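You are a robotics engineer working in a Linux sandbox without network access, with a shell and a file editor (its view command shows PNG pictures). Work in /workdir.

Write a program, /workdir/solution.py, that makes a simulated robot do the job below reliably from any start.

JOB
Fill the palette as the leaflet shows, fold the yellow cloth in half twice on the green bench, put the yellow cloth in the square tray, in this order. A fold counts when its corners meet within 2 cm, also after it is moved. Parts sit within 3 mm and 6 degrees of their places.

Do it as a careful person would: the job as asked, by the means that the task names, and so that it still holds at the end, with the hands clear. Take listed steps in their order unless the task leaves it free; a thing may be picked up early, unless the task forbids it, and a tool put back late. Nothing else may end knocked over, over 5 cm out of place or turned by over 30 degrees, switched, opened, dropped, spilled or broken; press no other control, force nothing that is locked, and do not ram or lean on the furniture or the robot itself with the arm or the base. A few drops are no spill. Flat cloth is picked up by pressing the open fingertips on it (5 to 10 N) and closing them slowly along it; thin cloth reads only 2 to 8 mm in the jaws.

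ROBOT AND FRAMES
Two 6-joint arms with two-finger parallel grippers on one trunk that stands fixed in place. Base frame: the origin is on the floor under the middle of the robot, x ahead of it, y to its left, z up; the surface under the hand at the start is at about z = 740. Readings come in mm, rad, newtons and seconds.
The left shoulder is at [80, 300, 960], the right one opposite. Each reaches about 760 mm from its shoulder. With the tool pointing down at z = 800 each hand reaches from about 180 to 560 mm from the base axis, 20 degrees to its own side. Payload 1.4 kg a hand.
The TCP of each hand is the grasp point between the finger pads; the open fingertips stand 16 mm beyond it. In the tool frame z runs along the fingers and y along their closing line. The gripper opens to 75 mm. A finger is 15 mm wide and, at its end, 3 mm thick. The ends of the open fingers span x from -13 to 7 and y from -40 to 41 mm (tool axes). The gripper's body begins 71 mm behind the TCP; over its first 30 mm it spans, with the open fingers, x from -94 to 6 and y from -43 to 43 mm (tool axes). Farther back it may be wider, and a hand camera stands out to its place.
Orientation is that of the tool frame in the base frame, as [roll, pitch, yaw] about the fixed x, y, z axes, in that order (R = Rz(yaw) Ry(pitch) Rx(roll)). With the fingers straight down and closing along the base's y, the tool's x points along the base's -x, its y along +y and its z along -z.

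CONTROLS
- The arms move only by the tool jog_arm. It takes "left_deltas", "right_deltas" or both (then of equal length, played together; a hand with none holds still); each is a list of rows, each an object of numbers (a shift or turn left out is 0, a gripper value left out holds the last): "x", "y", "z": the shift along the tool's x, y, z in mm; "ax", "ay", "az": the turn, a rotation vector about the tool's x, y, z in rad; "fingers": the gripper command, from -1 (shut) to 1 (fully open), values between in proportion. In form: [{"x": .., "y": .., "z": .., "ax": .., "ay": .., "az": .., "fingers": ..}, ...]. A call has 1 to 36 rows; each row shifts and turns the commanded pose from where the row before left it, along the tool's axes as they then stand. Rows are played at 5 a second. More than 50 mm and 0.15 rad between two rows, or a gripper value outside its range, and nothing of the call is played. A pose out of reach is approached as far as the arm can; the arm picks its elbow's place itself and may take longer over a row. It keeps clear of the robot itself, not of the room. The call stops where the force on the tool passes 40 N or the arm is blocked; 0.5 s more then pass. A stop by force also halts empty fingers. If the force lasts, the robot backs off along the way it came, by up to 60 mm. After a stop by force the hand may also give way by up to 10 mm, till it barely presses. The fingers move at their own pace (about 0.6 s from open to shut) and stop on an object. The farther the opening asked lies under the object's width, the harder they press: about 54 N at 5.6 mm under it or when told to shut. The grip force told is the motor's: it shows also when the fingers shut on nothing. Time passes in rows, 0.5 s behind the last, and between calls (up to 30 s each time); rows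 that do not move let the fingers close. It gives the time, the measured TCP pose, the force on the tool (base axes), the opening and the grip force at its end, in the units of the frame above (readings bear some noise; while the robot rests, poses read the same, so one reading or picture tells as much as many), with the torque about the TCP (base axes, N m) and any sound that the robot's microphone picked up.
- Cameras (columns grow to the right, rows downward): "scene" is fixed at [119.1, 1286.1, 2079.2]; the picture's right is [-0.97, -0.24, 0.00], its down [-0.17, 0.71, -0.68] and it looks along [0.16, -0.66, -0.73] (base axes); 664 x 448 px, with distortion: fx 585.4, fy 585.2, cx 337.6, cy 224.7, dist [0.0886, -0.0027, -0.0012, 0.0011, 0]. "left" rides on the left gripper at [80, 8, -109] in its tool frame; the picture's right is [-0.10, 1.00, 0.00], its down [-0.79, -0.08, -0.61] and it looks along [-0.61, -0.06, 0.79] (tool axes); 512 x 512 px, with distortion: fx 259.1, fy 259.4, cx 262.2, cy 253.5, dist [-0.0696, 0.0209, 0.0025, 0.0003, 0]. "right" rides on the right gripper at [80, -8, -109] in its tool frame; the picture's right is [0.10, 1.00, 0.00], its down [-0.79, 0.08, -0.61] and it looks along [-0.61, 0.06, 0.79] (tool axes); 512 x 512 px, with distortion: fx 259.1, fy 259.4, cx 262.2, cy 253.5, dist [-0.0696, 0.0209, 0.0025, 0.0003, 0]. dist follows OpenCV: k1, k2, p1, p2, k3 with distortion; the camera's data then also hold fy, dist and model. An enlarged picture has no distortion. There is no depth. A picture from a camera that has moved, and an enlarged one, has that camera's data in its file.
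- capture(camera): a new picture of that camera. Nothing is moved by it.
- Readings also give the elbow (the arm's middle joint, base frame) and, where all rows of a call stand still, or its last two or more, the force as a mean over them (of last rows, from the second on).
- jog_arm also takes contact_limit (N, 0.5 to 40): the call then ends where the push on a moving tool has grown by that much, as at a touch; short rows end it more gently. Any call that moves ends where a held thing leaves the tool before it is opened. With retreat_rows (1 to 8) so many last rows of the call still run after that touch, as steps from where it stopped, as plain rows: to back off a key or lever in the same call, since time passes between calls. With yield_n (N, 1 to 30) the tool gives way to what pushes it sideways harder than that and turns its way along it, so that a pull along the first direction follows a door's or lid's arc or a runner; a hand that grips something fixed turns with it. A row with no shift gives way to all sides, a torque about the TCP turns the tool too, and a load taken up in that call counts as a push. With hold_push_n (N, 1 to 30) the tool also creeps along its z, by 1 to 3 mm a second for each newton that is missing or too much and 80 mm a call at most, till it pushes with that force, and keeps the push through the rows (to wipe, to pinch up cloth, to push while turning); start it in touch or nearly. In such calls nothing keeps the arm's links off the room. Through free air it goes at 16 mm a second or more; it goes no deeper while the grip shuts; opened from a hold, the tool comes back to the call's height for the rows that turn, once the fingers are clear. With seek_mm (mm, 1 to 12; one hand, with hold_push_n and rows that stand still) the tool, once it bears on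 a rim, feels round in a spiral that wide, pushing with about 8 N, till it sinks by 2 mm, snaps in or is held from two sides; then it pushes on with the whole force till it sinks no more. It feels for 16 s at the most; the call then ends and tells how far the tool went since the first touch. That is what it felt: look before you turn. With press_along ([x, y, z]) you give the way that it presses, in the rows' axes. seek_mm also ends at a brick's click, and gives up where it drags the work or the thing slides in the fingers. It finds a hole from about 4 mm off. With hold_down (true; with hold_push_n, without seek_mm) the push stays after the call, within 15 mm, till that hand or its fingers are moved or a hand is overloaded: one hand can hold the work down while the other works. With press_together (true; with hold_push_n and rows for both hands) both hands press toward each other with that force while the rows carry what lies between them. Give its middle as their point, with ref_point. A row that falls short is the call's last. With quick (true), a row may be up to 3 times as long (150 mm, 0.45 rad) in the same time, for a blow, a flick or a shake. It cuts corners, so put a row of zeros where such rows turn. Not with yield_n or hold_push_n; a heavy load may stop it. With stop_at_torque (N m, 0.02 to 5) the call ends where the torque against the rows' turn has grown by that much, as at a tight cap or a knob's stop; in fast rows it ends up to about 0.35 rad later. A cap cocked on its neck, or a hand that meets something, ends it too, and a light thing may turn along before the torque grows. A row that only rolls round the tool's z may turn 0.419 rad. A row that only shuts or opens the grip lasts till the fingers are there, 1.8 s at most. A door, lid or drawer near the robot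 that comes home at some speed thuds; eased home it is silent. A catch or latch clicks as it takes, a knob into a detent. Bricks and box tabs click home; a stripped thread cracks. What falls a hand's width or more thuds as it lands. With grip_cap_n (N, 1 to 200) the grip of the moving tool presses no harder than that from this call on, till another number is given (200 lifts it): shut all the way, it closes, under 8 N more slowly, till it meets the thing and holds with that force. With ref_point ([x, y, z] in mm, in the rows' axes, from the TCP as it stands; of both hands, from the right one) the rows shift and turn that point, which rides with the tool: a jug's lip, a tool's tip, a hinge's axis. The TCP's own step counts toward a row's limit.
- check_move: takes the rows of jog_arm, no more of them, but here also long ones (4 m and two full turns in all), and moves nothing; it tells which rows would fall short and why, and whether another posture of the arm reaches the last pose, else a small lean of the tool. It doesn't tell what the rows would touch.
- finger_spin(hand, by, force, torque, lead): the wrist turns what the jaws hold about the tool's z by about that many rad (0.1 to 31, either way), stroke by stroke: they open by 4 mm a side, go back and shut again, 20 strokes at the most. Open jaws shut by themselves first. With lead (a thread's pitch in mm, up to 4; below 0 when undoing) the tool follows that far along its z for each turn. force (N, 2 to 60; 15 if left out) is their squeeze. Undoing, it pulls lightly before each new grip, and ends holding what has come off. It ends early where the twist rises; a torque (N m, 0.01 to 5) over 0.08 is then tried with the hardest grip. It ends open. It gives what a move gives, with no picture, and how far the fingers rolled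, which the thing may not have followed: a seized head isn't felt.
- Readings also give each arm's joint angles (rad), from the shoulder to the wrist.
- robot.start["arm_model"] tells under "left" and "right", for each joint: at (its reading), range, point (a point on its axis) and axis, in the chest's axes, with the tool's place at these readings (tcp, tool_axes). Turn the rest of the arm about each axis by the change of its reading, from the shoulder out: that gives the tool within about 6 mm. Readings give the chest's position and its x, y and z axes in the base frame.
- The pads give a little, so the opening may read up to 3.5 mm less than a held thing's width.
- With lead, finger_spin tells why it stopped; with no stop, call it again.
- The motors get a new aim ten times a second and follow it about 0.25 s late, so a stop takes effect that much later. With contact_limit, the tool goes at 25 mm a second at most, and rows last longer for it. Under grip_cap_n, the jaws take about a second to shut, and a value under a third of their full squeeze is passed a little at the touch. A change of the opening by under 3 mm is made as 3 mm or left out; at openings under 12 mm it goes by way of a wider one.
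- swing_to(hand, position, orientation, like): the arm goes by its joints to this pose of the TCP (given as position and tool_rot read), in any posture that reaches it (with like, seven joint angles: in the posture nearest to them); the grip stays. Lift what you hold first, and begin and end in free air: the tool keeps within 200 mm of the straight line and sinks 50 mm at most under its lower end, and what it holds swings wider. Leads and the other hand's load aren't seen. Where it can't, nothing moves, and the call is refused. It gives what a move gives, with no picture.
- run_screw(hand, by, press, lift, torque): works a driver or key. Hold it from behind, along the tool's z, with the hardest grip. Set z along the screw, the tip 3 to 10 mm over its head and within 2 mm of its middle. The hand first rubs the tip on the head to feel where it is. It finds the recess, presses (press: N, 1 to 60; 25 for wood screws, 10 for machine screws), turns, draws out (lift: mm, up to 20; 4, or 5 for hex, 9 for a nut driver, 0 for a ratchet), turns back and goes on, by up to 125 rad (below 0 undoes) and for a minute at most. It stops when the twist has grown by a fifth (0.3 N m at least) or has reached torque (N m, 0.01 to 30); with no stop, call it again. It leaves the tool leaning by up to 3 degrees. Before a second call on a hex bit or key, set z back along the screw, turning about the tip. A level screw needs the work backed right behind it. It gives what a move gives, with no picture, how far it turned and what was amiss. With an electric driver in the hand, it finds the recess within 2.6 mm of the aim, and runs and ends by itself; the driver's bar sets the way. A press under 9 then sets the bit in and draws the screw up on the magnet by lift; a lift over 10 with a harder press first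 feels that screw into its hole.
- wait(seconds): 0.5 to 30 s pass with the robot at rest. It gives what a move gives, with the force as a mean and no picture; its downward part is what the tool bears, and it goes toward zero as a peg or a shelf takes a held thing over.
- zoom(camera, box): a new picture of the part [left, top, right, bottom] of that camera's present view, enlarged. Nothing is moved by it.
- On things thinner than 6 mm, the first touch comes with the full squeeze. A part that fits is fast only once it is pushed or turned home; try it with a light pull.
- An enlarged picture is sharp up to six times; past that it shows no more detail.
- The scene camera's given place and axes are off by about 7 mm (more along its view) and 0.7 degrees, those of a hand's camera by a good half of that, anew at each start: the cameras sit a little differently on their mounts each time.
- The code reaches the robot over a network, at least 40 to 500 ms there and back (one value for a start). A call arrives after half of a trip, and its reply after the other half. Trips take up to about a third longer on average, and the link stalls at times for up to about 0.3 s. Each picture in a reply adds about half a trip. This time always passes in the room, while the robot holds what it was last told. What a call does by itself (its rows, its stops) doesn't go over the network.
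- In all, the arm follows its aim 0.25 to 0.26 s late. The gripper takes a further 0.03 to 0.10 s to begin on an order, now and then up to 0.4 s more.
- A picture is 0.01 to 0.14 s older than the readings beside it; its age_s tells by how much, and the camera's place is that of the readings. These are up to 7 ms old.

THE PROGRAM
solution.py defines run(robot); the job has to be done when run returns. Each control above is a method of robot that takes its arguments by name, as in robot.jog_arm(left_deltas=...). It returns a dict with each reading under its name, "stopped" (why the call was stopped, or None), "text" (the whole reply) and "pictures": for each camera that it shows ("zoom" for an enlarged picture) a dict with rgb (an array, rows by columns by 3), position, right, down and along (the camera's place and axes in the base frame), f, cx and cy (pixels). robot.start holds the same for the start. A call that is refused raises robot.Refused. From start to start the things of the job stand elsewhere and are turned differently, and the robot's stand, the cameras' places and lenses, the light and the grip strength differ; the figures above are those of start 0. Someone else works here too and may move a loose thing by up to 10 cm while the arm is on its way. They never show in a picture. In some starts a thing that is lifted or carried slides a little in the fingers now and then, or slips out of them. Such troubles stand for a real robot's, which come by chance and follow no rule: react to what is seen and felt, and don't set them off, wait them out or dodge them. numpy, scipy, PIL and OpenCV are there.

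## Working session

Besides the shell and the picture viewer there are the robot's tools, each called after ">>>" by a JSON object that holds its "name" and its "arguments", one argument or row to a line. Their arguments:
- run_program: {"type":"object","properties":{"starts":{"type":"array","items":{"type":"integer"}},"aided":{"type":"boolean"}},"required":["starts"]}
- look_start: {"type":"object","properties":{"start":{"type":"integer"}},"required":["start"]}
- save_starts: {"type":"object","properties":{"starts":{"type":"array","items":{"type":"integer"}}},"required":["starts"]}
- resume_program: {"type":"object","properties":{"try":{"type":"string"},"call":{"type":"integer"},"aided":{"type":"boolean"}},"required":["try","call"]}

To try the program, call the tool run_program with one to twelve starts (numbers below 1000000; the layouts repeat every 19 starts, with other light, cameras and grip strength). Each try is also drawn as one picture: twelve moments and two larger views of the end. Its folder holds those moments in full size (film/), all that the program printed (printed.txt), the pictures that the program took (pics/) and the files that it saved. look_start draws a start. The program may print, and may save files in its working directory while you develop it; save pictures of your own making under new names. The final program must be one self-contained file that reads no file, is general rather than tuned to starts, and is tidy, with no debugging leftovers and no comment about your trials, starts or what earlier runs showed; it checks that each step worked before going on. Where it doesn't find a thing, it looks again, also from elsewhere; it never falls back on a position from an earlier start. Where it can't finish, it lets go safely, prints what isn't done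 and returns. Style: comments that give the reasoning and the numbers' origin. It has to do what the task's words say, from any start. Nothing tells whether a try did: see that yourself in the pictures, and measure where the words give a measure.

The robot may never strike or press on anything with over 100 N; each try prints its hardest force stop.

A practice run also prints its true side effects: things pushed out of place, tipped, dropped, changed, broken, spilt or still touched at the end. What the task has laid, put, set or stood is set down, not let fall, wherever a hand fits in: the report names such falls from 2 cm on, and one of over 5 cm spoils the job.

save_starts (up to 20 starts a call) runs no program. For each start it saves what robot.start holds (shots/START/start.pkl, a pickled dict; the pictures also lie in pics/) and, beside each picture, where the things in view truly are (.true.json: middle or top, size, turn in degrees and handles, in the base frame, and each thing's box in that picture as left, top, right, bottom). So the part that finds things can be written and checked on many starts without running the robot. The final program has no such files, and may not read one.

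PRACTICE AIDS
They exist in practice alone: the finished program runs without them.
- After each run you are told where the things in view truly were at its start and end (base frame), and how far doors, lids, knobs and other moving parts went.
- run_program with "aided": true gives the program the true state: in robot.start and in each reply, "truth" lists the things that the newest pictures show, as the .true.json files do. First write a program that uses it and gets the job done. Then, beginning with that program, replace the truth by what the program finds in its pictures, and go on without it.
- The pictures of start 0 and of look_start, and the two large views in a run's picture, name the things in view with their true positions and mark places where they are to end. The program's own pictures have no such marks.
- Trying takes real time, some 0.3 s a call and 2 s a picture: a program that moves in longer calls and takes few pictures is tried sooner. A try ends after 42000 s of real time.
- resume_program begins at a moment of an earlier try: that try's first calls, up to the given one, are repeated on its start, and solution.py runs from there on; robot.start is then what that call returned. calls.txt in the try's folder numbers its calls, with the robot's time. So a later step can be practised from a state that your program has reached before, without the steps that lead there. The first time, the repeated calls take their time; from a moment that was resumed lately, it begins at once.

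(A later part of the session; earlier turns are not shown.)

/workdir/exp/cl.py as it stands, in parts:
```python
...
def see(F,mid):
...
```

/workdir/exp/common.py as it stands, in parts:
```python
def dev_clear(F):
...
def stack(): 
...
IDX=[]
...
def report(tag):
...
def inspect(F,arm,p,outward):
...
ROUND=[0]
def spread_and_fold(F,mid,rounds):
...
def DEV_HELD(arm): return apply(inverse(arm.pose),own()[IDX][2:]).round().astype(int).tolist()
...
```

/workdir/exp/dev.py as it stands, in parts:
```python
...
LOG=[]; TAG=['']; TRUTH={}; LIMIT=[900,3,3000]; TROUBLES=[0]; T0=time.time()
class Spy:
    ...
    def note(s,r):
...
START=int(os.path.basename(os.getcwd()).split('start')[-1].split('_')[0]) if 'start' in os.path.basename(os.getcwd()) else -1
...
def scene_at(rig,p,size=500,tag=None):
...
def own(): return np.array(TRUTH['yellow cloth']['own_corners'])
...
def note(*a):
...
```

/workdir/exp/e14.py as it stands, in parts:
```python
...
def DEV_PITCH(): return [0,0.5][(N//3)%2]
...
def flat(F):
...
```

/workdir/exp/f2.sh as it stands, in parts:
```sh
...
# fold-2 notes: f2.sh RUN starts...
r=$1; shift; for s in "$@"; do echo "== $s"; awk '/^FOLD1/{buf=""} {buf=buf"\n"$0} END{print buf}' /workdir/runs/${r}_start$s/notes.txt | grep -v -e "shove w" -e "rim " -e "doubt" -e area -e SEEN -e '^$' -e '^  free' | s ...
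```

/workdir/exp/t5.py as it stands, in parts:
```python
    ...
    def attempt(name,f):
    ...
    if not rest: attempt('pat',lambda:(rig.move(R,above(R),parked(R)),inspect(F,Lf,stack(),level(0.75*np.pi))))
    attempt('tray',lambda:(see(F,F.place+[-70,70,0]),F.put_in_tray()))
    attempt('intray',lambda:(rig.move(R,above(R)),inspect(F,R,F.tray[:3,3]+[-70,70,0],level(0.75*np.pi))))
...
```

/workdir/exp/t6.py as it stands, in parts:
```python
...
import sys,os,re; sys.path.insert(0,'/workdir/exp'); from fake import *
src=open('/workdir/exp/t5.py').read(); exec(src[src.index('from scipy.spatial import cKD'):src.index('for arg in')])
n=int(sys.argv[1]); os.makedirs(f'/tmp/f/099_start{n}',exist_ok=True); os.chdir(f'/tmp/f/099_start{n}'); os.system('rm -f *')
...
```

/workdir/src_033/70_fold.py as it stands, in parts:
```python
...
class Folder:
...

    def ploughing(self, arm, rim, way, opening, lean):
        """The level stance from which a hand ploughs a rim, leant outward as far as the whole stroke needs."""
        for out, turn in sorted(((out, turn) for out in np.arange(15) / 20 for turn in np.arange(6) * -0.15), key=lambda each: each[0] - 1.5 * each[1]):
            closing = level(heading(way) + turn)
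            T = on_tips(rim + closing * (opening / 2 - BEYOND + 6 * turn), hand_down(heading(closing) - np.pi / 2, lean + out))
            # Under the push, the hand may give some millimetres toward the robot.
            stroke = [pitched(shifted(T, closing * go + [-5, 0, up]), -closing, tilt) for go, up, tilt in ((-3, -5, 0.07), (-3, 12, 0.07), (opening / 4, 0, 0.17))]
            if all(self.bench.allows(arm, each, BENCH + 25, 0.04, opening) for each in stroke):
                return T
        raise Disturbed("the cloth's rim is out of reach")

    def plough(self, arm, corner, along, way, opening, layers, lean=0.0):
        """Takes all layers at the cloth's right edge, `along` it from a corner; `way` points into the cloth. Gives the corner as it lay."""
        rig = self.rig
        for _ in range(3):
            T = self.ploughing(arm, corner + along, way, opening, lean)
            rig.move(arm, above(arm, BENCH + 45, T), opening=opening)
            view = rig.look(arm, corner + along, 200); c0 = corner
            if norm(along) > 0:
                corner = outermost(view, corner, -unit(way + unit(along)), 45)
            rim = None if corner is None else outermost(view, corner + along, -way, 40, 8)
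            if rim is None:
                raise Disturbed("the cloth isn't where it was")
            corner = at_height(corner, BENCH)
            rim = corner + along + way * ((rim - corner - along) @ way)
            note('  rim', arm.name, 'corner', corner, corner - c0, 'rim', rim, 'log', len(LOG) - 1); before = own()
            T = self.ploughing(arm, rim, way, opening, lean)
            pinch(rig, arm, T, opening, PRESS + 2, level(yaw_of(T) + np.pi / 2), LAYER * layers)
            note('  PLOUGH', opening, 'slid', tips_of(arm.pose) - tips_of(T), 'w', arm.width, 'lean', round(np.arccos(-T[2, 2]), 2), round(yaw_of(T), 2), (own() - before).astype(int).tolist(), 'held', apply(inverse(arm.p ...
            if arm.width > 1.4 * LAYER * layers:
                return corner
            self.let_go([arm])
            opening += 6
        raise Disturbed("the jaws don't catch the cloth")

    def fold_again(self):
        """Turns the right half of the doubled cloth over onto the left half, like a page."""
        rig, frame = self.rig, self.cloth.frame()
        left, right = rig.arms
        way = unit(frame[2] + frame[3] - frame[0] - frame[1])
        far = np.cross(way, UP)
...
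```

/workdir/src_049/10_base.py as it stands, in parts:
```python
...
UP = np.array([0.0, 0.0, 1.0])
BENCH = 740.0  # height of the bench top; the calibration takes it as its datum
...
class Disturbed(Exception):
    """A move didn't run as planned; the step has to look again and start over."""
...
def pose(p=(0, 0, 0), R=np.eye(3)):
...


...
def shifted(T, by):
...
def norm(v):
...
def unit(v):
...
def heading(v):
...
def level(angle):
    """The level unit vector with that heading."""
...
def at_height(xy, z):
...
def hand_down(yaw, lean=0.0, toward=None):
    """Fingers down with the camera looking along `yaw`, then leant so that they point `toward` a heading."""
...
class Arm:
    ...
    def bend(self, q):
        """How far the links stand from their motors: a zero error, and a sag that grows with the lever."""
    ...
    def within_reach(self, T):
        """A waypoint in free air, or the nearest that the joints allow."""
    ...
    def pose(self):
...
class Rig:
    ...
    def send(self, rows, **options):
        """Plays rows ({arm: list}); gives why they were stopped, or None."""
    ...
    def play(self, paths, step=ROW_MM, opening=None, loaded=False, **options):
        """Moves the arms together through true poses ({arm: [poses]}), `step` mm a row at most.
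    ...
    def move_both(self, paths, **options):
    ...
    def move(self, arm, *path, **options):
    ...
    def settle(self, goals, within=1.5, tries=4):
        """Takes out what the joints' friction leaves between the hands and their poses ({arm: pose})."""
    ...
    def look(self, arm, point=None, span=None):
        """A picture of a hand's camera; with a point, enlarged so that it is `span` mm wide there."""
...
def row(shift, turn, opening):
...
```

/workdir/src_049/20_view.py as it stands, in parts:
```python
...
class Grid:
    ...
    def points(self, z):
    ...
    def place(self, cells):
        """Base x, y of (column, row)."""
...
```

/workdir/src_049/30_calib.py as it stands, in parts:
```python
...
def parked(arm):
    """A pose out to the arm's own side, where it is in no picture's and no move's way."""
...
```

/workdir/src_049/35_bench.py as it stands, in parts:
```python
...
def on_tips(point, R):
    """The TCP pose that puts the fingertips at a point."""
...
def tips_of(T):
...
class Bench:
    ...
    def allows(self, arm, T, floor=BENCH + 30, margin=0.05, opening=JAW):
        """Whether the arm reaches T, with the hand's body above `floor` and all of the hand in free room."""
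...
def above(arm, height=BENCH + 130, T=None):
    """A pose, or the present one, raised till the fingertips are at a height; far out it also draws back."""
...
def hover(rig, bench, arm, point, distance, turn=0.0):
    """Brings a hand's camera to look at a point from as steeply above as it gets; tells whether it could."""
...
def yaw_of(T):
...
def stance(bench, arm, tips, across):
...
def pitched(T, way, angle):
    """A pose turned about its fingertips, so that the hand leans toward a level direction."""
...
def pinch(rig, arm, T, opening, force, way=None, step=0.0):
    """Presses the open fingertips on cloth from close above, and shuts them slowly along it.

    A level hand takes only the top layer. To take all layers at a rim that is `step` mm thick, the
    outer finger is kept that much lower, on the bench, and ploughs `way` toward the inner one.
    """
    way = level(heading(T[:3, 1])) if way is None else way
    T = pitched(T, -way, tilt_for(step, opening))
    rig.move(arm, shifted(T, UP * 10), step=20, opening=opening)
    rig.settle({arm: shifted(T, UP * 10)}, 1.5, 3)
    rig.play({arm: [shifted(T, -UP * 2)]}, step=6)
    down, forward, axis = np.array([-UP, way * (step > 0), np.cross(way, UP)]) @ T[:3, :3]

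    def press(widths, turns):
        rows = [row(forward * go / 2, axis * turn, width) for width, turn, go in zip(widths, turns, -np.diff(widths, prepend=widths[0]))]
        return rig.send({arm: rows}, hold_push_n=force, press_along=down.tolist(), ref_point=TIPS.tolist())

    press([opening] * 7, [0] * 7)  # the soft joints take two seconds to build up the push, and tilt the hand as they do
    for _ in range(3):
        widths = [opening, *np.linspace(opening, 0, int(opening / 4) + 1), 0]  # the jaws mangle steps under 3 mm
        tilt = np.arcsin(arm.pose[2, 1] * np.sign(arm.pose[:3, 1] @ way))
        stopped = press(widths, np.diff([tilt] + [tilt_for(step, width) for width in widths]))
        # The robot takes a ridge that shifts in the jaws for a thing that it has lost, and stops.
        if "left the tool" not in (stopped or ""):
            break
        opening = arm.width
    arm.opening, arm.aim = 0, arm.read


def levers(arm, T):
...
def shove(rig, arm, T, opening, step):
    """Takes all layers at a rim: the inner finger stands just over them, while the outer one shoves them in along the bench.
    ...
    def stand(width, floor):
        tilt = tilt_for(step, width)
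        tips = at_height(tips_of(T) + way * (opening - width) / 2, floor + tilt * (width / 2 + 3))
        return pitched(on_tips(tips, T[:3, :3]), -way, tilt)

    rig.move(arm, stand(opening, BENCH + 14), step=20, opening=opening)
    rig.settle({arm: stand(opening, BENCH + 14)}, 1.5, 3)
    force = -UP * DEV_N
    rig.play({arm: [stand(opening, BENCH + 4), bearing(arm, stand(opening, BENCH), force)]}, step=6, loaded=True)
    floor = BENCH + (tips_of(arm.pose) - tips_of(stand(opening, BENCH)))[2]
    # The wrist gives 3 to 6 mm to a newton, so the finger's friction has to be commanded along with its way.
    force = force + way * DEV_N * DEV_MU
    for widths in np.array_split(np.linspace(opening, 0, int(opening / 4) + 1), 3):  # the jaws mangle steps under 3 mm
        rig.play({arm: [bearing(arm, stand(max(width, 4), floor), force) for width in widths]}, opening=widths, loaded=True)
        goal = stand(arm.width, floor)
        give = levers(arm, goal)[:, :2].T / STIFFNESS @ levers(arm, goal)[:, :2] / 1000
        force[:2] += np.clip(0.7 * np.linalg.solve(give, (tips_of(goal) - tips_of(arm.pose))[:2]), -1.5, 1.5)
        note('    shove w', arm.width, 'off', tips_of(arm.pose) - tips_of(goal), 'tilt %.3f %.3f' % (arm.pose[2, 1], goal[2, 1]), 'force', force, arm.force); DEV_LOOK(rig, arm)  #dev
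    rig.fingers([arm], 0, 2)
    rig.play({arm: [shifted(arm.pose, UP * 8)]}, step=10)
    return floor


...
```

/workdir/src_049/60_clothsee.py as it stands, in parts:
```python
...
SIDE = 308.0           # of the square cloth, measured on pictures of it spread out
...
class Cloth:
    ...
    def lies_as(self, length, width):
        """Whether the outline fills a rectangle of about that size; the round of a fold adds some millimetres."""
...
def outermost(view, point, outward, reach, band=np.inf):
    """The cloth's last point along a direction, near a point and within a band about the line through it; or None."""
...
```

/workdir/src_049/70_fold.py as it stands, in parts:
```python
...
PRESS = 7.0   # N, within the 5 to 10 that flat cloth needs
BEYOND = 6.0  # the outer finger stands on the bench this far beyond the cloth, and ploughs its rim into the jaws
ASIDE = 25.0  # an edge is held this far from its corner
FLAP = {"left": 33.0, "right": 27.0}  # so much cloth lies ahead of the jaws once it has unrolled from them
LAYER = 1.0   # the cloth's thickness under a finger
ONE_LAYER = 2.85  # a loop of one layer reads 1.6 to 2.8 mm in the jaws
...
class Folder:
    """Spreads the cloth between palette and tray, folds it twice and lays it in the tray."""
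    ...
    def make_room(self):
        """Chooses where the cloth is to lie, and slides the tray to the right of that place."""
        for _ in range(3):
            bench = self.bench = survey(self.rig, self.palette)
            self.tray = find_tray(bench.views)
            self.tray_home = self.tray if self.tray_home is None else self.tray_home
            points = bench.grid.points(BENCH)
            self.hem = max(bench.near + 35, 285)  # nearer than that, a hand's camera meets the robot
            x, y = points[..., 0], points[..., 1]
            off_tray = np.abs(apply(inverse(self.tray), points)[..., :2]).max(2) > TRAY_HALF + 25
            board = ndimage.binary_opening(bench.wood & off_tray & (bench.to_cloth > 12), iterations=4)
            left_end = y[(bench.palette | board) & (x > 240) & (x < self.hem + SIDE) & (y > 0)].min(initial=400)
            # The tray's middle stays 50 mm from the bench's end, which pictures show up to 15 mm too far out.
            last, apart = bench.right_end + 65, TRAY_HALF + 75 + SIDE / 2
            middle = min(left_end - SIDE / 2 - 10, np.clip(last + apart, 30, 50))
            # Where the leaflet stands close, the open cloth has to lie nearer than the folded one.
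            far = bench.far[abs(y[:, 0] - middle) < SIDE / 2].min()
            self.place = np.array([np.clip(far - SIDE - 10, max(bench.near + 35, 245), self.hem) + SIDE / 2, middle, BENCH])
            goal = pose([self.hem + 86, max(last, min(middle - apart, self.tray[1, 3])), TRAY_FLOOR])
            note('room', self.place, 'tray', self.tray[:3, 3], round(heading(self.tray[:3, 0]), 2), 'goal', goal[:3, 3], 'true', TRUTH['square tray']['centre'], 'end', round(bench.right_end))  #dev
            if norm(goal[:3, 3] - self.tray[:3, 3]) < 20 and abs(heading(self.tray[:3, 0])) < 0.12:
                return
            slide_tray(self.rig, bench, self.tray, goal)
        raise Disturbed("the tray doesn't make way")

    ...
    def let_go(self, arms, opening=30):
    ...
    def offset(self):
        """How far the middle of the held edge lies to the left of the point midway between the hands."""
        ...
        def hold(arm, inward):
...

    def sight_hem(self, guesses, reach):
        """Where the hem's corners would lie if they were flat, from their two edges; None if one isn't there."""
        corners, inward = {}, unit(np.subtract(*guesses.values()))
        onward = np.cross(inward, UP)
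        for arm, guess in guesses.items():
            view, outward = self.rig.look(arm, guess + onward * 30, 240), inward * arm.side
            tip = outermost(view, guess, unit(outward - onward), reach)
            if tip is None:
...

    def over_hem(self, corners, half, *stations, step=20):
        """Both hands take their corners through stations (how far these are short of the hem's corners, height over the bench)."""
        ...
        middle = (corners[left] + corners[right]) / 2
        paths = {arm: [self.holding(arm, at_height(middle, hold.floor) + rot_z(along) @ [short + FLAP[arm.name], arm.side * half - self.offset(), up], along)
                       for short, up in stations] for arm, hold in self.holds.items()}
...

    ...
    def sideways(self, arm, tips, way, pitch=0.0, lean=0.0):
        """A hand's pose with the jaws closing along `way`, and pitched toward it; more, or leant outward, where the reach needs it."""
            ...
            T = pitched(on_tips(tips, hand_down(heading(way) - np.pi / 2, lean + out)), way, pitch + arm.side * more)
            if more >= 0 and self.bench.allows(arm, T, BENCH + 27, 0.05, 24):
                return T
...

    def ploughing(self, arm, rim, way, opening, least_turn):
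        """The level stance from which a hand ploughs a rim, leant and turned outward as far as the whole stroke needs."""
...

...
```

```bash
cd /workdir; for r in 035 036; do for d in runs/${r}_start*; do f=$d/notes.txt; [ -f $f ] || continue; grep -i -e "pat" -e "terrace" -e "^FOLD" -e "^DROPPED" -e "^TRAY" -e "  over " $f | sed 's/array//g; s/  */ /g; s/ log [0-9]*//' | cut -c1-130 | sed "s|^|${d#runs/} |"; done; done | head -70; grep -n "def pat" -A22 src_036/70_fold.py exp/e22.py | cut -c1-220
```

```text
036_start0  over L1 [298, 176, 754] 2-1 [15, 2, 7] | L4 [285, -125, 741] 3-4 [25, 0, 9] d [17, 27] top 769.0
036_start0 DROPPED L1 [293, 177, 754] 2-1 [2, 7, -4] | L4 [286, -126, 741] 3-4 [2, 5, 2] d [8, 6] top 760.0
036_start0  patting L1 [288, 178, 750] 2-1 [2, -2, 6] | L4 [286, -126, 741] 3-4 [2, 5, 2] d [7, 6] top 761.0
036_start0 FOLD1 L1 [286, 179, 748] 2-1 [-9, -5, 3] | L4 [287, -126, 741] 3-4 [1, 5, 2] d [11, 5] top 762.0
036_start0  over L1 [286, 167, 748] 2 [-30, -14, 3] 3 [-10, -44, 51] 4 [-14, -46, 25] max 68 top 799.0
036_start0 FOLD2 L1 [286, 167, 746] 2 [-31, -13, 3] 3 [-44, -28, 8] 4 [-23, -41, 14] max 53 top 767.0
036_start0 PAT L1 [291, 166, 753] 2 [-28, -4, -8] 3 [-53, -29, 2] 4 [-29, -40, 6] max 60 top 764.0
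036_start0 TERRACE L1 [292, 171, 752] 2 [-20, -1, -11] 3 [-55, -22, -1] 4 [-19, -68, 47] max 89 top 799.0
036_start19  over L1 [300, 166, 741] 2-1 [13, 10, 20] | L4 [278, -126, 741] 3-4 [28, 0, 10] d [26, 30] top 766.0
036_start19 DROPPED L1 [301, 167, 741] 2-1 [-30, 6, 5] | L4 [279, -126, 741] 3-4 [1, 1, 2] d [31, 2] top 761.0
036_start19  patting L1 [301, 167, 741] 2-1 [-31, 5, 5] | L4 [279, -126, 741] 3-4 [1, 1, 2] d [32, 2] top 760.0
036_start19 FOLD1 L1 [301, 167, 741] 2-1 [-31, 6, 5] | L4 [279, -126, 741] 3-4 [1, 1, 2] d [32, 2] top 761.0
036_start25  over L1 [290, 160, 751] 2-1 [20, 4, 4] | L4 [293, -140, 741] 3-4 [32, 8, 20] d [21, 39] top 768.0
036_start25 DROPPED L1 [289, 161, 750] 2-1 [7, 4, -6] | L4 [293, -140, 741] 3-4 [13, 4, 11] d [10, 17] top 765.0
036_start25  patting L1 [286, 163, 749] 2-1 [-1, -2, 0] | L4 [292, -141, 742] 3-4 [10, 4, 5] d [2, 12] top 758.0
036_start25 FOLD1 L1 [285, 164, 748] 2-1 [-4, -2, 1] | L4 [293, -141, 743] 3-4 [7, 2, 3] d [5, 8] top 759.0
036_start28  over L1 [273, 177, 741] 2-1 [30, 4, 14] | L4 [274, -133, 741] 3-4 [22, 2, 14] d [33, 26] top 773.0
036_start28 DROPPED L1 [273, 177, 741] 2-1 [-23, 0, 1] | L4 [273, -133, 741] 3-4 [-3, 1, 2] d [23, 4] top 758.0
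036_start28  patting L1 [273, 177, 741] 2-1 [-23, 0, 0] | L4 [273, -133, 741] 3-4 [-3, 1, 4] d [23, 5] top 757.0
036_start28 FOLD1 L1 [272, 177, 741] 2-1 [-23, 0, 0] | L4 [273, -133, 741] 3-4 [-3, 1, 2] d [23, 4] top 758.0
036_start38  over L1 [287, 175, 754] 2-1 [19, 0, 6] | L4 [281, -130, 741] 3-4 [25, 2, 10] d [20, 27] top 766.0
036_start38 DROPPED L1 [287, 174, 754] 2-1 [2, 4, -3] | L4 [282, -130, 741] 3-4 [-5, 7, 0] d [5, 9] top 771.0
036_start38  patting L1 [284, 174, 752] 2-1 [2, -3, 2] | L4 [281, -131, 741] 3-4 [0, 11, 1] d [4, 11] top 757.0
036_start38 FOLD1 L1 [280, 177, 749] 2-1 [-10, -3, -3] | L4 [282, -131, 741] 3-4 [-1, 11, 2] d [11, 11] top 761.0
036_start44  over L1 [285, 168, 753] 2-1 [22, 13, 0] | L4 [280, -134, 742] 3-4 [21, 4, 13] d [26, 25] top 771.0
036_start44 DROPPED L1 [283, 168, 752] 2-1 [-16, 8, -11] | L4 [280, -134, 743] 3-4 [-3, -1, -2] d [21, 4] top 758.0
036_start44  patting L1 [283, 168, 752] 2-1 [-15, 9, -11] | L4 [280, -134, 742] 3-4 [-5, 0, 1] d [21, 5] top 758.0
036_start44 FOLD1 L1 [283, 168, 752] 2-1 [-15, 9, -11] | L4 [280, -134, 743] 3-4 [-4, -1, -2] d [21, 5] top 758.0
036_start44  over L1 [278, 154, 749] 2 [-15, 9, -8] 3 [-7, -25, 23] 4 [84, -84, 13] max 137 top 786.0
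036_start44 FOLD2 L1 [276, 155, 744] 2 [0, 8, -3] 3 [-8, 20, 18] 4 [86, -83, 21] max 139 top 778.0
036_start47  over L1 [285, 184, 741] 2-1 [33, -9, 16] | L4 [270, -130, 741] 3-4 [22, 3, 9] d [38, 24] top 767.0
036_start47 DROPPED L1 [285, 183, 741] 2-1 [-11, -8, 0] | L4 [270, -129, 741] 3-4 [17, 4, 3] d [14, 18] top 758.0
036_start47  patting L1 [285, 183, 741] 2-1 [-11, -8, 0] | L4 [270, -129, 741] 3-4 [13, 5, 1] d [14, 14] top 758.0
036_start47 FOLD1 L1 [285, 183, 741] 2-1 [-11, -8, 0] | L4 [270, -129, 741] 3-4 [11, 5, 3] d [14, 12] top 758.0
036_start47  over L1 [286, 168, 741] 2 [-13, -7, 1] 3 [2, -44, 45] 4 [-1, -37, 26] max 63 top 799.0
036_start47 FOLD2 L1 [286, 168, 741] 2 [-18, -10, 0] 3 [-12, -9, 7] 4 [-13, -23, 11] max 29 top 774.0
036_start47 TERRACE L1 [287, 170, 741] 2 [-22, -8, 0] 3 [-14, -8, 5] 4 [-11, -32, 36] max 49 top 789.0
036_start6  over L1 [281, 183, 744] 2-1 [29, -6, 13] | L4 [276, -126, 741] 3-4 [27, 1, 7] d [32, 28] top 766.0
036_start6 DROPPED L1 [281, 182, 744] 2-1 [62, 1, 4] | L4 [276, -126, 741] 3-4 [65, 0, 15] d [62, 67] top 756.0
036_start6  patting L1 [281, 182, 744] 2-1 [62, 0, 6] | L4 [276, -126, 741] 3-4 [64, 0, 16] d [62, 66] top 757.0
036_start6 FOLD1 L1 [281, 182, 744] 2-1 [62, 1, 5] | L4 [276, -126, 741] 3-4 [65, 0, 14] d [62, 66] top 755.0
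036_start9  over L1 [285, 178, 752] 2-1 [23, 9, 3] | L4 [281, -129, 741] 3-4 [23, 5, 15] d [25, 28] top 771.0
036_start9 DROPPED L1 [282, 180, 743] 2-1 [-3, 4, 2] | L4 [281, -129, 741] 3-4 [1, 1, 2] d [5, 2] top 760.0
036_start9  patting L1 [282, 180, 743] 2-1 [-2, 4, 3] | L4 [281, -129, 741] 3-4 [-7, 3, 2] d [5, 8] top 761.0
036_start9 FOLD1 L1 [281, 180, 743] 2-1 [-2, 4, 2] | L4 [281, -130, 741] 3-4 [-7, 3, 0] d [5, 8] top 760.0
```

```bash
cd /workdir; for r in 048 049; do for d in runs/${r}_start*; do f=$d/notes.txt; grep -e "^FOLD1" $f | sed 's/array//g; s/  */ /g; s/ log [0-9]*//' | cut -c1-130 | sed "s|^|${d#runs/} $(grep -m1 ^room $f | cut -c6-22) |"; done; done
```

```text
048_start0 [404.  30. 740.]  FOLD1 L1 [288, 173, 753] 2-1 [-2, -4, 8] | L4 [278, -141, 742] 3-4 [4, 4, 1] d [9, 6] top 761.0
048_start10 [439.  30. 740.]  FOLD1 L1 [302, 171, 753] 2-1 [16, 9, -6] | L4 [302, -139, 743] 3-4 [-1, 16, 16] d [19, 23] top 769.0
048_start14 [439.  50. 740.]  FOLD1 L1 [273, 205, 750] 2-1 [3, -5, 12] | L4 [267, -108, 742] 3-4 [7, 2, 5] d [13, 9] top 762.0
048_start19 [404.  30. 740.]  FOLD1 L1 [286, 183, 750] 2-1 [2, -3, 11] | L4 [284, -128, 742] 3-4 [1, 3, 1] d [12, 3] top 761.0
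048_start2 [439.  30. 740.]  FOLD1 L1 [282, 179, 761] 2-1 [6, 6, -12] | L4 [265, -128, 741] 3-4 [10, 6, 6] d [15, 13] top 761.0
048_start21 [439.  30. 740.]  FOLD1 L1 [275, 182, 754] 2-1 [10, 4, -8] | L4 [264, -127, 741] 3-4 [9, 5, 4] d [13, 11] top 759.0
048_start25 [439.  30. 740.]  FOLD1 L1 [277, 189, 741] 2-1 [5, 4, 3] | L4 [265, -125, 741] 3-4 [-3, 9, 1] d [7, 10] top 757.0
048_start28 [439.  30. 740.]  FOLD1 L1 [270, 170, 741] 2-1 [1, -1, 2] | L4 [275, -139, 741] 3-4 [6, -1, 3] d [2, 7] top 759.0
048_start3 [439.  30. 740.]  FOLD1 L1 [266, 177, 741] 2-1 [19, 4, 23] | L4 [286, -129, 742] 3-4 [-9, 17, 3] d [30, 19] top 764.0
048_start3 [439.  30. 740.]  FOLD1 L1 [280, 200, 745] 2-1 [12, 2, -2] | L4 [278, -116, 741] 3-4 [1, 6, 6] d [12, 9] top 752.0
048_start4 [439. -29. 740.]  FOLD1 L1 [276, 116, 741] 2-1 [6, -4, 4] | L4 [273, -198, 741] 3-4 [8, 2, 4] d [8, 9] top 759.0
048_start6 [439.  30. 740.]  FOLD1 L1 [285, 192, 741] 2-1 [3, 0, 5] | L4 [269, -119, 741] 3-4 [4, 2, 2] d [6, 5] top 752.0
048_start9 [439.  30. 740.]  FOLD1 L1 [288, 189, 749] 2-1 [8, 1, 4] | L4 [269, -121, 741] 3-4 [11, 2, 5] d [9, 12] top 759.0
049_start0 [404.  30. 740.]  FOLD1 L1 [267, 174, 751] 2-1 [15, -20, 21] | L4 [272, -142, 741] 3-4 [10, 5, 6] d [33, 13] top 772.0
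049_start10 [439.  30. 740.]  FOLD1 L1 [289, 191, 747] 2-1 [3, -7, 1] | L4 [267, -122, 747] 3-4 [5, 0, 2] d [8, 5] top 757.0
049_start14 [439.  50. 740.]  FOLD1 L1 [273, 196, 750] 2-1 [13, -1, 13] | L4 [274, -114, 743] 3-4 [8, 3, 4] d [18, 9] top 763.0
049_start17 [439.  30. 740.]  FOLD1 L1 [301, 187, 747] 2-1 [1, -3, 4] | L4 [265, -127, 741] 3-4 [17, 24, 28] d [5, 41] top 769.0
049_start2 [439.  30. 740.]  FOLD1 L1 [290, 170, 758] 2-1 [-1, 15, -9] | L4 [270, -130, 741] 3-4 [11, 6, 6] d [18, 14] top 761.0
049_start25 [439.  30. 740.]  FOLD1 L1 [275, 166, 743] 2-1 [14, 2, 5] | L4 [285, -145, 741] 3-4 [9, 3, 4] d [15, 10] top 759.0
049_start28 [439.  30. 740.]  FOLD1 L1 [266, 173, 755] 2-1 [13, 0, -9] | L4 [273, -136, 741] 3-4 [6, 1, 3] d [16, 7] top 762.0
049_start4 [439. -29. 740.]  FOLD1 L1 [270, 121, 741] 2-1 [6, 5, 3] | L4 [284, -191, 741] 3-4 [12, 23, 28] d [8, 38] top 772.0
049_start4 [439. -29. 740.]  FOLD1 L1 [311, 133, 741] 2-1 [-3, -1, 10] | L4 [281, -183, 741] 3-4 [-2, 6, 10] d [10, 12] top 754.0
049_start6 [439.  30. 740.]  FOLD1 L1 [282, 170, 751] 2-1 [4, 10, -4] | L4 [275, -135, 745] 3-4 [10, 3, 1] d [11, 10] top 758.0
049_start7 [434.  30. 740.]  FOLD1 L1 [269, 173, 749] 2-1 [8, -2, -2] | L4 [284, -142, 743] 3-4 [7, 8, 9] d [8, 14] top 760.0
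049_start9 [439.  30. 740.]  FOLD1 L1 [288, 182, 751] 2-1 [-4, -3, 4] | L4 [272, -130, 741] 3-4 [9, 2, 5] d [6, 10] top 757.0
```

```bash
cd /workdir; python3 - <<'E'
import re
p='src/70_fold.py'; s=open(p).read()
a=s.index("    def ploughing(self"); 
new='''    def ploughing(self, arm, rim, way, opening, lean):
        """The level stance from which a hand ploughs a rim; it is turned, and at last leant, where the reach needs it."""
        for more, turn in sorted(((more, turn) for more in np.arange(14) / 20 for turn in np.arange(4) / 10), key=lambda each: each[0] + 0.4 * each[1]):
            closing = level(heading(way) + turn)
            T = on_tips(rim + closing * (opening / 2 - BEYOND - 4 * turn), hand_down(heading(closing) - np.pi / 2, lean + more))
            stroke = [pitched(shifted(T, closing * go + UP * up), -closing, tilt) for go, up, tilt in ((0, -8, 0.05), (0, 14, 0.05), (opening / 3, 0, 0.17))]
            if all(self.bench.allows(arm, each, BENCH + 10, 0.03, opening) for each in stroke):
                return T
        raise Disturbed("the cloth's rim is out of reach")

    def plough(self, arm, corner, along, way, opening, layers, least, lean=0.0):
        """Takes all layers at the cloth's right edge, `along` it from a corner, till the jaws read `least`; `way` points into the cloth.

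        Gives the corner's place, on the flat cloth, from the line that the jaws hold.
        """
        rig = self.rig
        for _ in range(3):
            rig.move(arm, above(arm, BENCH + 45, self.ploughing(arm, corner + along, way, opening, lean)), opening=opening)
            view = rig.look(arm, corner + along, 200)
            if norm(along) > 0:
                corner = outermost(view, corner, -unit(way + unit(along)), 45)
            rim = None if corner is None else outermost(view, corner + along, -way, 40, 8)
            if rim is None:
                raise Disturbed("the cloth isn't where it was")
            corner = at_height(corner, BENCH)
            corner = corner + way * ((rim - corner) @ way)
            note('  rim', arm.name, 'corner', corner, 'log', len(LOG) - 1); before = own()  #dev
            T = self.ploughing(arm, corner + along, way, opening, lean)
            # The cloth stays with the inner finger from where that comes down.
            down = DEV_SHOVE(rig, arm, T, opening, LAYER * layers)
            held = at_height(corner - tips_of(down) - down[:3, 1] * opening / 2, 0)
            note('  PLOUGH', arm.name, opening, 'w', arm.width, 'down', tips_of(down) - tips_of(T), 'slid', tips_of(arm.pose) - tips_of(down), 'lean', round(np.arccos(-T[2, 2]), 2), round(yaw_of(T), 2), (own() - before)[IDX].astype(int).tolist(), 'corner', held[:2], 'held', DEV_HELD(arm))  #dev
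            rig.play({arm: [above(arm, tips_of(arm.pose)[2] + 14, arm.pose)]}, step=10)
            if arm.width > least:
                return held, tips_of(down)[2]
            self.let_go([arm])
            opening += 4
        raise Disturbed("the jaws don't catch the cloth")

    def sight_corner(self, arm, guess, way, onward, reach):
        """Where a corner of the cloth would lie if it were flat, from its two edges; these run back from it against `way` and along `onward`."""
        view = self.rig.look(arm, guess + (onward - way) * 20, 230)
        tip = outermost(view, guess, unit(way - onward), reach)
        if tip is None:
            return None
        edges = [outermost(view, tip + along * 40, out, 35, 6) for along, out in ((-way, -onward), (onward, way))]
        note('   sight', arm.name, 'tip', tip, 'edges', edges, 'true', min(own(), key=lambda p: norm(p - tip) + p[2]), 'log', len(LOG) - 1)  #dev
        hem, side = (tip if edge is None else edge for edge in edges)
        return at_height(hem + way * ((side - hem) @ way), BENCH)

    def fold_again(self):
        """Turns the right half of the doubled cloth over onto the left half, like a page; gives the place of the corners.

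        The left hand takes the two corners: it can end with its fingers pointing back along the
        page, which then slides out of them without a bend. The right hand takes the first fold's end.
        """
        rig, frame = self.rig, self.cloth.frame()
        left, right = rig.arms
        way = unit(frame[2] + frame[3] - frame[0] - frame[1])
        far = np.cross(way, UP)
        rig.move_both({left: [above(left), self.sideways(left, frame[0] + way * 60 + far * 30 + UP * 110, way)],
                       right: [above(right), self.sideways(right, frame[1] - way * 130 + UP * 110, way, 0, -0.3)]}, opening=40)
        corner, floor = self.plough(left, frame[0], far * DEV_ALONG, way, DEV_BITE, 2, 1.5)
        starts = {left: at_height(tips_of(left.pose), BENCH)}
        rig.move(left, self.sideways(left, starts[left] + way * 15 + UP * 32, way, 0.15), step=12)
        report('  lifted'); note('   held', DEV_HELD(left)); rig.look(left, starts[left] + corner * 0.6, 130)  #dev
        # Pitched to the left, this hand makes room for the other one.
        rig.move(left, self.sideways(left, starts[left] + way * 32 + UP * 38, way, DEV_ROOM), step=12)
        report('  pitched')  #dev
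        end, _ = self.plough(right, frame[1], -far * 24, way, 38, 2, 1.2, DEV_LEAN_R)
        starts[right] = at_height(tips_of(right.pose), BENCH)
        # From the corners to each hand, once the page lies flat.
        holds = {left: way * (corner @ way + DEV_FLAP2) - far * (corner @ far)}
        holds[right] = way * (end @ way - 4) + far * ((starts[right] - starts[left] + holds[left]) @ far)
        # How each hand is pitched and leant, at the start and at the end.
        turns = {left: np.array([(DEV_ROOM, 0.0), (DEV_PITCH, 0.0)]), right: np.array([(-0.3, DEV_LEAN_R), (-0.6, 0.1)])}
        lower = frame[3]

        def over(short, up):
            """The hands' poses `short` of where the cloth in their jaws would end on the lower corners."""
            share = 1 - short / (SIDE - 64)
            return {arm: self.sideways(arm, start + share * (lower + holds[arm] - start) + UP * max(up, 26 * (arm is right)), way,
                                       *turns[arm][0] + share * (turns[arm][1] - turns[arm][0])) for arm, start in starts.items()}

        def go(*stations, step=22):
            rig.move_both({arm: [over(*station)[arm] for station in stations] for arm in rig.arms}, step=step)
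            if min(left.width, right.width) < 1:
                raise Disturbed("the cloth slipped out of a hand")

        go((210, 60), step=15)
        report('  up'); note('   held', DEV_HELD(left)); rig.look(left, starts[left] + corner, 200)  #dev
        # The fold rolls only one way, so the page stays slack till the lower corners have been seen.
        go((170, 92), (125, 104), (80, 100))
        seen = self.sight_corner(left, lower, way, far, 50)
        report('  close'); note('   lower', lower, 'seen', seen, 'holds', holds[left][:2], 'held', DEV_HELD(left))  #dev
        lower = lower if seen is None else seen
        go((55, 92), (37, 72), (19, 44), (8, 27), (0, DEV_H2), step=14)
        rig.settle(over(0, DEV_H2), 2, 2)
        report('  over'); note('   tips', [tips_of(arm.pose) for arm in rig.arms], 'pitch %.2f %.2f' % (left.pose[:3, 2] @ way, right.pose[:3, 2] @ way), 'floor', round(floor)); rig.look(left, lower, 180)  #dev
        # The hind finger stands while the jaws open, and the fold's end unrolls ahead of it.
        T = right.within_reach(shifted(right.pose, right.pose[:3, 1] * 18))
        rig.move(right, T, step=9, opening=40)
        rig.move(right, right.within_reach(shifted(T, UP * 45 - way * 15)), right.within_reach(shifted(T, UP * 90 - way * 110)), step=20)
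        report('  right off')  #dev
        T = shifted(left.pose, -left.pose[:3, 1] * 7)
        rig.move(left, T, step=7, opening=17)
        rig.move(left, shifted(T, way * 34 + UP * 12), shifted(T, way * 50 + UP * 50), step=10)
        report('  free'); rig.look(left, lower, 180)  #dev
        rig.move_both({left: [above(left, BENCH + 100)], right: [above(right), parked(right)]})
        return lower

    def smooth(self, arm, corner, outward):
        """Brushes a corner that stands up down from inside, and presses the kink behind it flat."""
        rig = self.rig
        T = stance(self.bench, arm, corner - outward * 24, heading(outward))
        if T is None:
            return
        back = shifted(T, -outward * 35)
        rig.move(arm, above(arm, BENCH + 60), arm.within_reach(shifted(back, UP * 60)), opening=0)
        rig.move(arm, shifted(back, UP * 24), shifted(T, UP * 14), step=14)
        rig.send({arm: [row([0] * 3, [0] * 3, 0)] * 7}, hold_push_n=DEV_PAT, press_along=(-UP @ T[:3, :3]).tolist())
        arm.aim = arm.read
        report('  patting'); note('   tips', tips_of(arm.pose))  #dev
        rig.move(arm, above(arm, BENCH + 60, arm.pose), step=20)

    def put_in_tray(self):
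        """Takes the folded cloth by its last fold, where no corner is, and draws it over the tray's wall."""
        rig, arm, frame = self.rig, self.rig.right, self.cloth.frame()
        way, across = unit(frame[2] + frame[3] - frame[0] - frame[1]), self.tray[:3, 1]
        rig.move_both({rig.left: [above(rig.left), parked(rig.left)], arm: [above(arm), self.sideways(arm, (frame[0] + frame[1]) / 2 + UP * 110, way)]})
        self.plough(arm, (frame[0] + frame[1]) / 2, np.zeros(3), way, 46, 4, 4.4)
        start = at_height(tips_of(arm.pose), BENCH)
        rig.move(arm, *[self.sideways(arm, start + way * along + UP * up, way, -0.3) for along, up in DEV_LIFT], step=18)
        report('  lifted'); scene_at(rig, start + UP * 50, 380)  #dev
        for tag, stations in zip(('  wall', '  inside', '  laid'), DEV_WAY):
            rig.move(arm, *[self.sideways(arm, self.tray[:3, 3] + across * along + UP * up, across, -0.3) for along, up in stations], step=20)
            report(tag); scene_at(rig, tips_of(arm.pose) + [0, 40, -30], 330)  #dev
        note('   tips', tips_of(arm.pose), 'tray', self.tray[:3, 3], TRUTH['square tray']['centre'], 'w', arm.width)  #dev
        self.let_go([arm], 26)
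'''
s=s[:a]+new
# sight_hem through sight_corner
a=s.index("    def sight_hem"); b=s.index("    def over_hem")
s=s[:a]+'''    def sight_hem(self, guesses, reach):
        """The hem's corners ({arm: point}); None if one isn't there."""
        inward = unit(np.subtract(*guesses.values()))
        corners = {arm: self.sight_corner(arm, guess, inward * arm.side, np.cross(inward, UP), reach) for arm, guess in guesses.items()}
        return None if any(corner is None for corner in corners.values()) else corners

'''+s[b:]
s=s.replace('FLAP = {"left": 33.0, "right": 27.0}','FLAP = {"left": 29.0, "right": 23.0}')
s=s.replace("arm.side * half - self.offset(), up], along)","arm.side * half - self.offset() + STAGGER, up], along)")
s=s.replace("LAYER = 1.0 ","STAGGER = 4.0  # the top layer is laid this far to the left, for in the second fold it has the shorter way\nLAYER = 1.0 ")
s=s.replace("np.clip(last + apart, 30, 50))","65)")
s=s.replace("if more >= 0 and self.bench.allows(arm, T, BENCH + 27, 0.05, 24):","if more >= 0 and self.bench.allows(arm, T, BENCH + 33, 0.05, 24):")
open(p,'w').write(s)
p='src/35_bench.py'; s=open(p).read()
s=s.replace('''as they do
    for _ in range(3):''','''as they do
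    down_at = arm.pose
    for _ in range(3):''')
s=s.replace('''        opening = arm.width
    arm.opening, arm.aim = 0, arm.read
''','''        opening = arm.width
    arm.opening, arm.aim = 0, arm.read
    return down_at
''')
s=s.replace('''    floor = BENCH + (tips_of(arm.pose) - tips_of(stand(opening, BENCH)))[2]
''','''    down_at = arm.pose
    floor = BENCH + (tips_of(arm.pose) - tips_of(stand(opening, BENCH)))[2]
''')
s=s.replace('''    rig.play({arm: [shifted(arm.pose, UP * 8)]}, step=10)
    return floor''','''    return down_at''')
open(p,'w').write(s)
E
cat > exp/e32.py <<'E'
ORDER=[19,6,9,7,2,10,4,21,25,14,26,28]; N=ORDER.index(START) if START in ORDER else int(os.environ.get('N',0))
DEV_N=4.5; DEV_MU=0.45; DEV_BITE=[34,40][N%2]; DEV_ALONG=[24,30][N//2%2]; DEV_FLAP2=2; DEV_H2=14; DEV_PITCH=0.8; DEV_ROOM=float(os.environ.get('ROOM',0.6)); DEV_LEAN_R=float(os.environ.get('LR',-0.2)); DEV_PAT=4
DEV_LIFT=[[(-10,34)],[(0,50),(0,95)],[(20,60),(55,120),(70,150)]][N%3]
DEV_WAY=[[[(150,52),(90,55)],[(-10,50)],[(-35,42),(-58,15)]],[[(150,95),(60,98)],[(-5,90)],[(-35,55),(-56,15)]],[[(150,150),(70,150)],[(40,140),(15,112)],[(-22,65),(-55,15)]]][N%3]
def DEV_LOOK(rig,arm): pass
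def DEV_SHOVE(rig,arm,T,opening,thick):
    if N in (3,4,8,9) and arm is rig.left: return shove(rig,arm,T,opening,thick+0.3)
    return pinch(rig,arm,T,opening,PRESS+2,level(yaw_of(T)+np.pi/2),thick)
def main(rig,pal):
    LIMIT[:]=[rig.robot.time+650,3,time.time()-T0+2300]; F=Folder(rig,pal); L,R=rig.arms; I=lambda D:np.round(D).astype(int).tolist(); now=lambda:('call',rig.robot.calls,round(time.time()-T0))
    TAG[0]='room'; F.make_room(); mid=F.bench.grid.points(BENCH)[F.bench.cloth].mean(0); dev_clear(F)
    if not spread_and_fold(F,mid,4): print('not flat'); return
    TAG[0]='check1'; rig.move_both({a:[above(a,BENCH+80)] for a in rig.arms})
    for a,(i,j) in zip(rig.arms,((0,1),(3,2))):
        inspect(F,a,F.corners[a],level(np.pi-a.side*np.pi/4)); C=own()[IDX]
        if norm(C[i]-C[j])>14:
            F.smooth(a,F.corners[a],level(np.pi-a.side*np.pi/4)); report('PAT1'); inspect(F,a,F.corners[a],level(np.pi-a.side*np.pi/4))
    mid=at_height([F.hem+80,F.place[1]],BENCH); c=see(F,mid); D=report('FOLD1'); print('rounds',ROUND[0],'fold1',I(D[:2]),*now())
    if D[1]>45: return
    TAG[0]='fold2'; low=F.fold_again(); TAG[0]='stack'; inspect(F,L,low,level(0.75*np.pi)); D=report('FOLD2'); print('fold2',I(D[-1]),*now())
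    if D[-1]>60: return
    F.smooth(L,low,level(0.75*np.pi)); D=report('PAT2'); inspect(F,L,low,level(0.75*np.pi)); c=see(F,low+[75,-75,0]); print('pat',I(D[-1]),c.lies_as(SIDE/2,SIDE/2))
    TAG[0]='tray'; F.put_in_tray(); rig.move(R,above(R)); print('tray',I(report('TRAY')[-1]),*now())
    TAG[0]='intray'; hover(rig,F.bench,R,F.tray[:3,3],330); rig.look(R,F.tray[:3,3],300); inspect(F,R,stack(),level(0.75*np.pi))
E
python3 - <<'E'
p='/workdir/exp/t5.py'; s=open(p).read()
s=s.replace("    attempt('tray',","    attempt('smooth',lambda:F.smooth(Lf,fk.poly[3],level(0.75*np.pi)))\n    attempt('tray',")
open(p,'w').write(s)
E
./mk.sh exp/common.py exp/e32.py; SHOW=12 python3 exp/t5.py 044:6:35 044:4:-35 044:14:65 044:9:60:0.1 044:10:30:-0.1 2>&1 | cut -c1-220
```

```text
names ok
  PLOUGH left 40 w 4 down [ 0.1 -0.  -2. ] slid [-0.3 21.6  1.2] lean 
  PLOUGH right 38 w 4 down [-0.   0.1 -2. ] slid [ 0.7 20.9  0.6] lean
  PLOUGH left 40 w 4 down [ -0.8   4.8 -12.2] slid [  0.8  14.6 -13.6]
  PLOUGH right 38 w 4 down [ 0.  -0.1 -1.9] slid [-1.  20.6  1.4] lean
  PLOUGH left 34 w 4 down [ 0.1  0.  -2. ] slid [-1.7 18.3  0.9] lean 
  PLOUGH right 38 w 4 down [-0.1 -0.1 -1.9] slid [-1.8 21.   1.1] lean
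  PLOUGH left 40 w 4 down [ 0.  0. -2.] slid [ 0.  21.7  1.2] lean 0.0
  PLOUGH right 38 w 4 down [ 0.  0. -2.] slid [ 3.  20.4  0.8] lean 0.
   room ok 14 {'gap': (99, 1), 'wrist': (591, 1), 'x': (314, 1)}
6 [439.  49. 740.] [ 337. -138.  745.] [ 371. -290.  745.] 193 -399 [451. 832. 862. 862. 862. 862.]
   fold2 ok 61 {'gap': (17, 41), 'wrist': (220, 33), 'x': (209, 37)}
   smooth ok 9 {'gap': (48, 55), 'wrist': (255, 55), 'x': (265, 56)}
   tray ok 38 {'gap': (74, 58), 'wrist': (281, 58), 'x': (263, 75)}
   intray ok 7 {'gap': (99, 87), 'wrist': (785, 88), 'x': (257, 91)}
   home ok 13 {'gap': (99, 94), 'wrist': (809, 94), 'x': (293, 94)}
   room ok 13 {'wrist': (302, 1), 'x': (296, 1), 'gap': (99, 1)}
4 [439. -29. 740.] [ 307. -306.  745.] [ 371. -368.  745.] 163 -504 [790. 784. 817. 862. 664. 634.]
   fold2 Disturbed("the cloth's rim is out of reach") [('fold_again', 2292), ('plough', 2247), ('ploughing', 2238)]
   smooth ok 10 {'wrist': (256, 18), 'x': (265, 20), 'gap': (99, 18)}
   tray ok 37 {'gap': (99, 23), 'wrist': (301, 28), 'x': (263, 39)}
   intray ok 7 {'gap': (99, 51), 'wrist': (860, 52), 'x': (257, 55)}
   home ok 12 {'gap': (99, 58), 'wrist': (882, 58), 'x': (293, 58)}
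   room ok 12 {'wrist': (373, 1), 'x': (345, 4), 'gap': (99, 1)}
14 [439.  65. 740.] [ 352. -210.  745.] [ 371. -274.  745.] 193 -351 [451. 451. 862. 862. 862. 862.]
   fold2 ok 60 {'gap': (13, 50), 'wrist': (203, 35), 'x': (206, 23)}
   smooth ok 9 {'wrist': (237, 57), 'x': (265, 58), 'gap': (47, 57)}
   tray ok 38 {'gap': (72, 60), 'wrist': (263, 60), 'x': (262, 77)}
   intray ok 7 {'gap': (99, 89), 'wrist': (767, 90), 'x': (259, 93)}
   home ok 12 {'gap': (99, 96), 'wrist': (791, 96), 'x': (299, 96)}
   room ok 11 {'wrist': (353, 1), 'x': (357, 1), 'gap': (99, 1)}
9 [439.  65. 740.] [ 394. -240.  745.] [ 371. -274.  745.] 241 -402 [451. 862. 862. 862. 862. 862.]
      41 11 [(array([321., -20., 811.]), array([-96., -44., -68.])), (array([424.,  -8., 811.]), array([  8.,  44., -68.]))]
      41 11 [(array([320.,  -6., 821.]), array([-96., -44., -68.])), (array([423.,   5., 821.]), array([  8.,  44., -68.]))]
      41 12 [(array([318.,   7., 832.]), array([-96., -44., -68.])), (array([421.,  18., 832.]), array([  8.,  44., -68.]))]
   fold2 ok 59 {'gap': (11, 41), 'wrist': (216, 33), 'x': (187, 50)}
   smooth ok 9 {'gap': (50, 55), 'wrist': (246, 55), 'x': (258, 56)}
   tray ok 40 {'gap': (78, 58), 'wrist': (274, 58), 'x': (267, 75)}
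   intray ok 7 {'gap': (99, 87), 'wrist': (778, 88), 'x': (256, 91)}
   home ok 11 {'gap': (99, 94), 'wrist': (800, 94), 'x': (292, 94)}
   room ok 11 {'gap': (99, 1), 'wrist': (563, 1), 'x': (271, 4)}
10 [439.  49. 740.] [ 424. -273.  745.] [ 371. -290.  745.] 244 -447 [451. 862. 862. 862. 862. 676.]
   fold2 ok 59 {'gap': (19, 48), 'wrist': (219, 36), 'x': (191, 25)}
   smooth ok 9 {'wrist': (261, 55), 'x': (273, 56), 'gap': (47, 55)}
   tray ok 40 {'wrist': (324, 59), 'x': (253, 75), 'gap': (99, 59)}
   intray ok 7 {'gap': (99, 87), 'wrist': (779, 88), 'x': (256, 91)}
   home ok 12 {'gap': (99, 94), 'wrist': (803, 94), 'x': (260, 97)}
```

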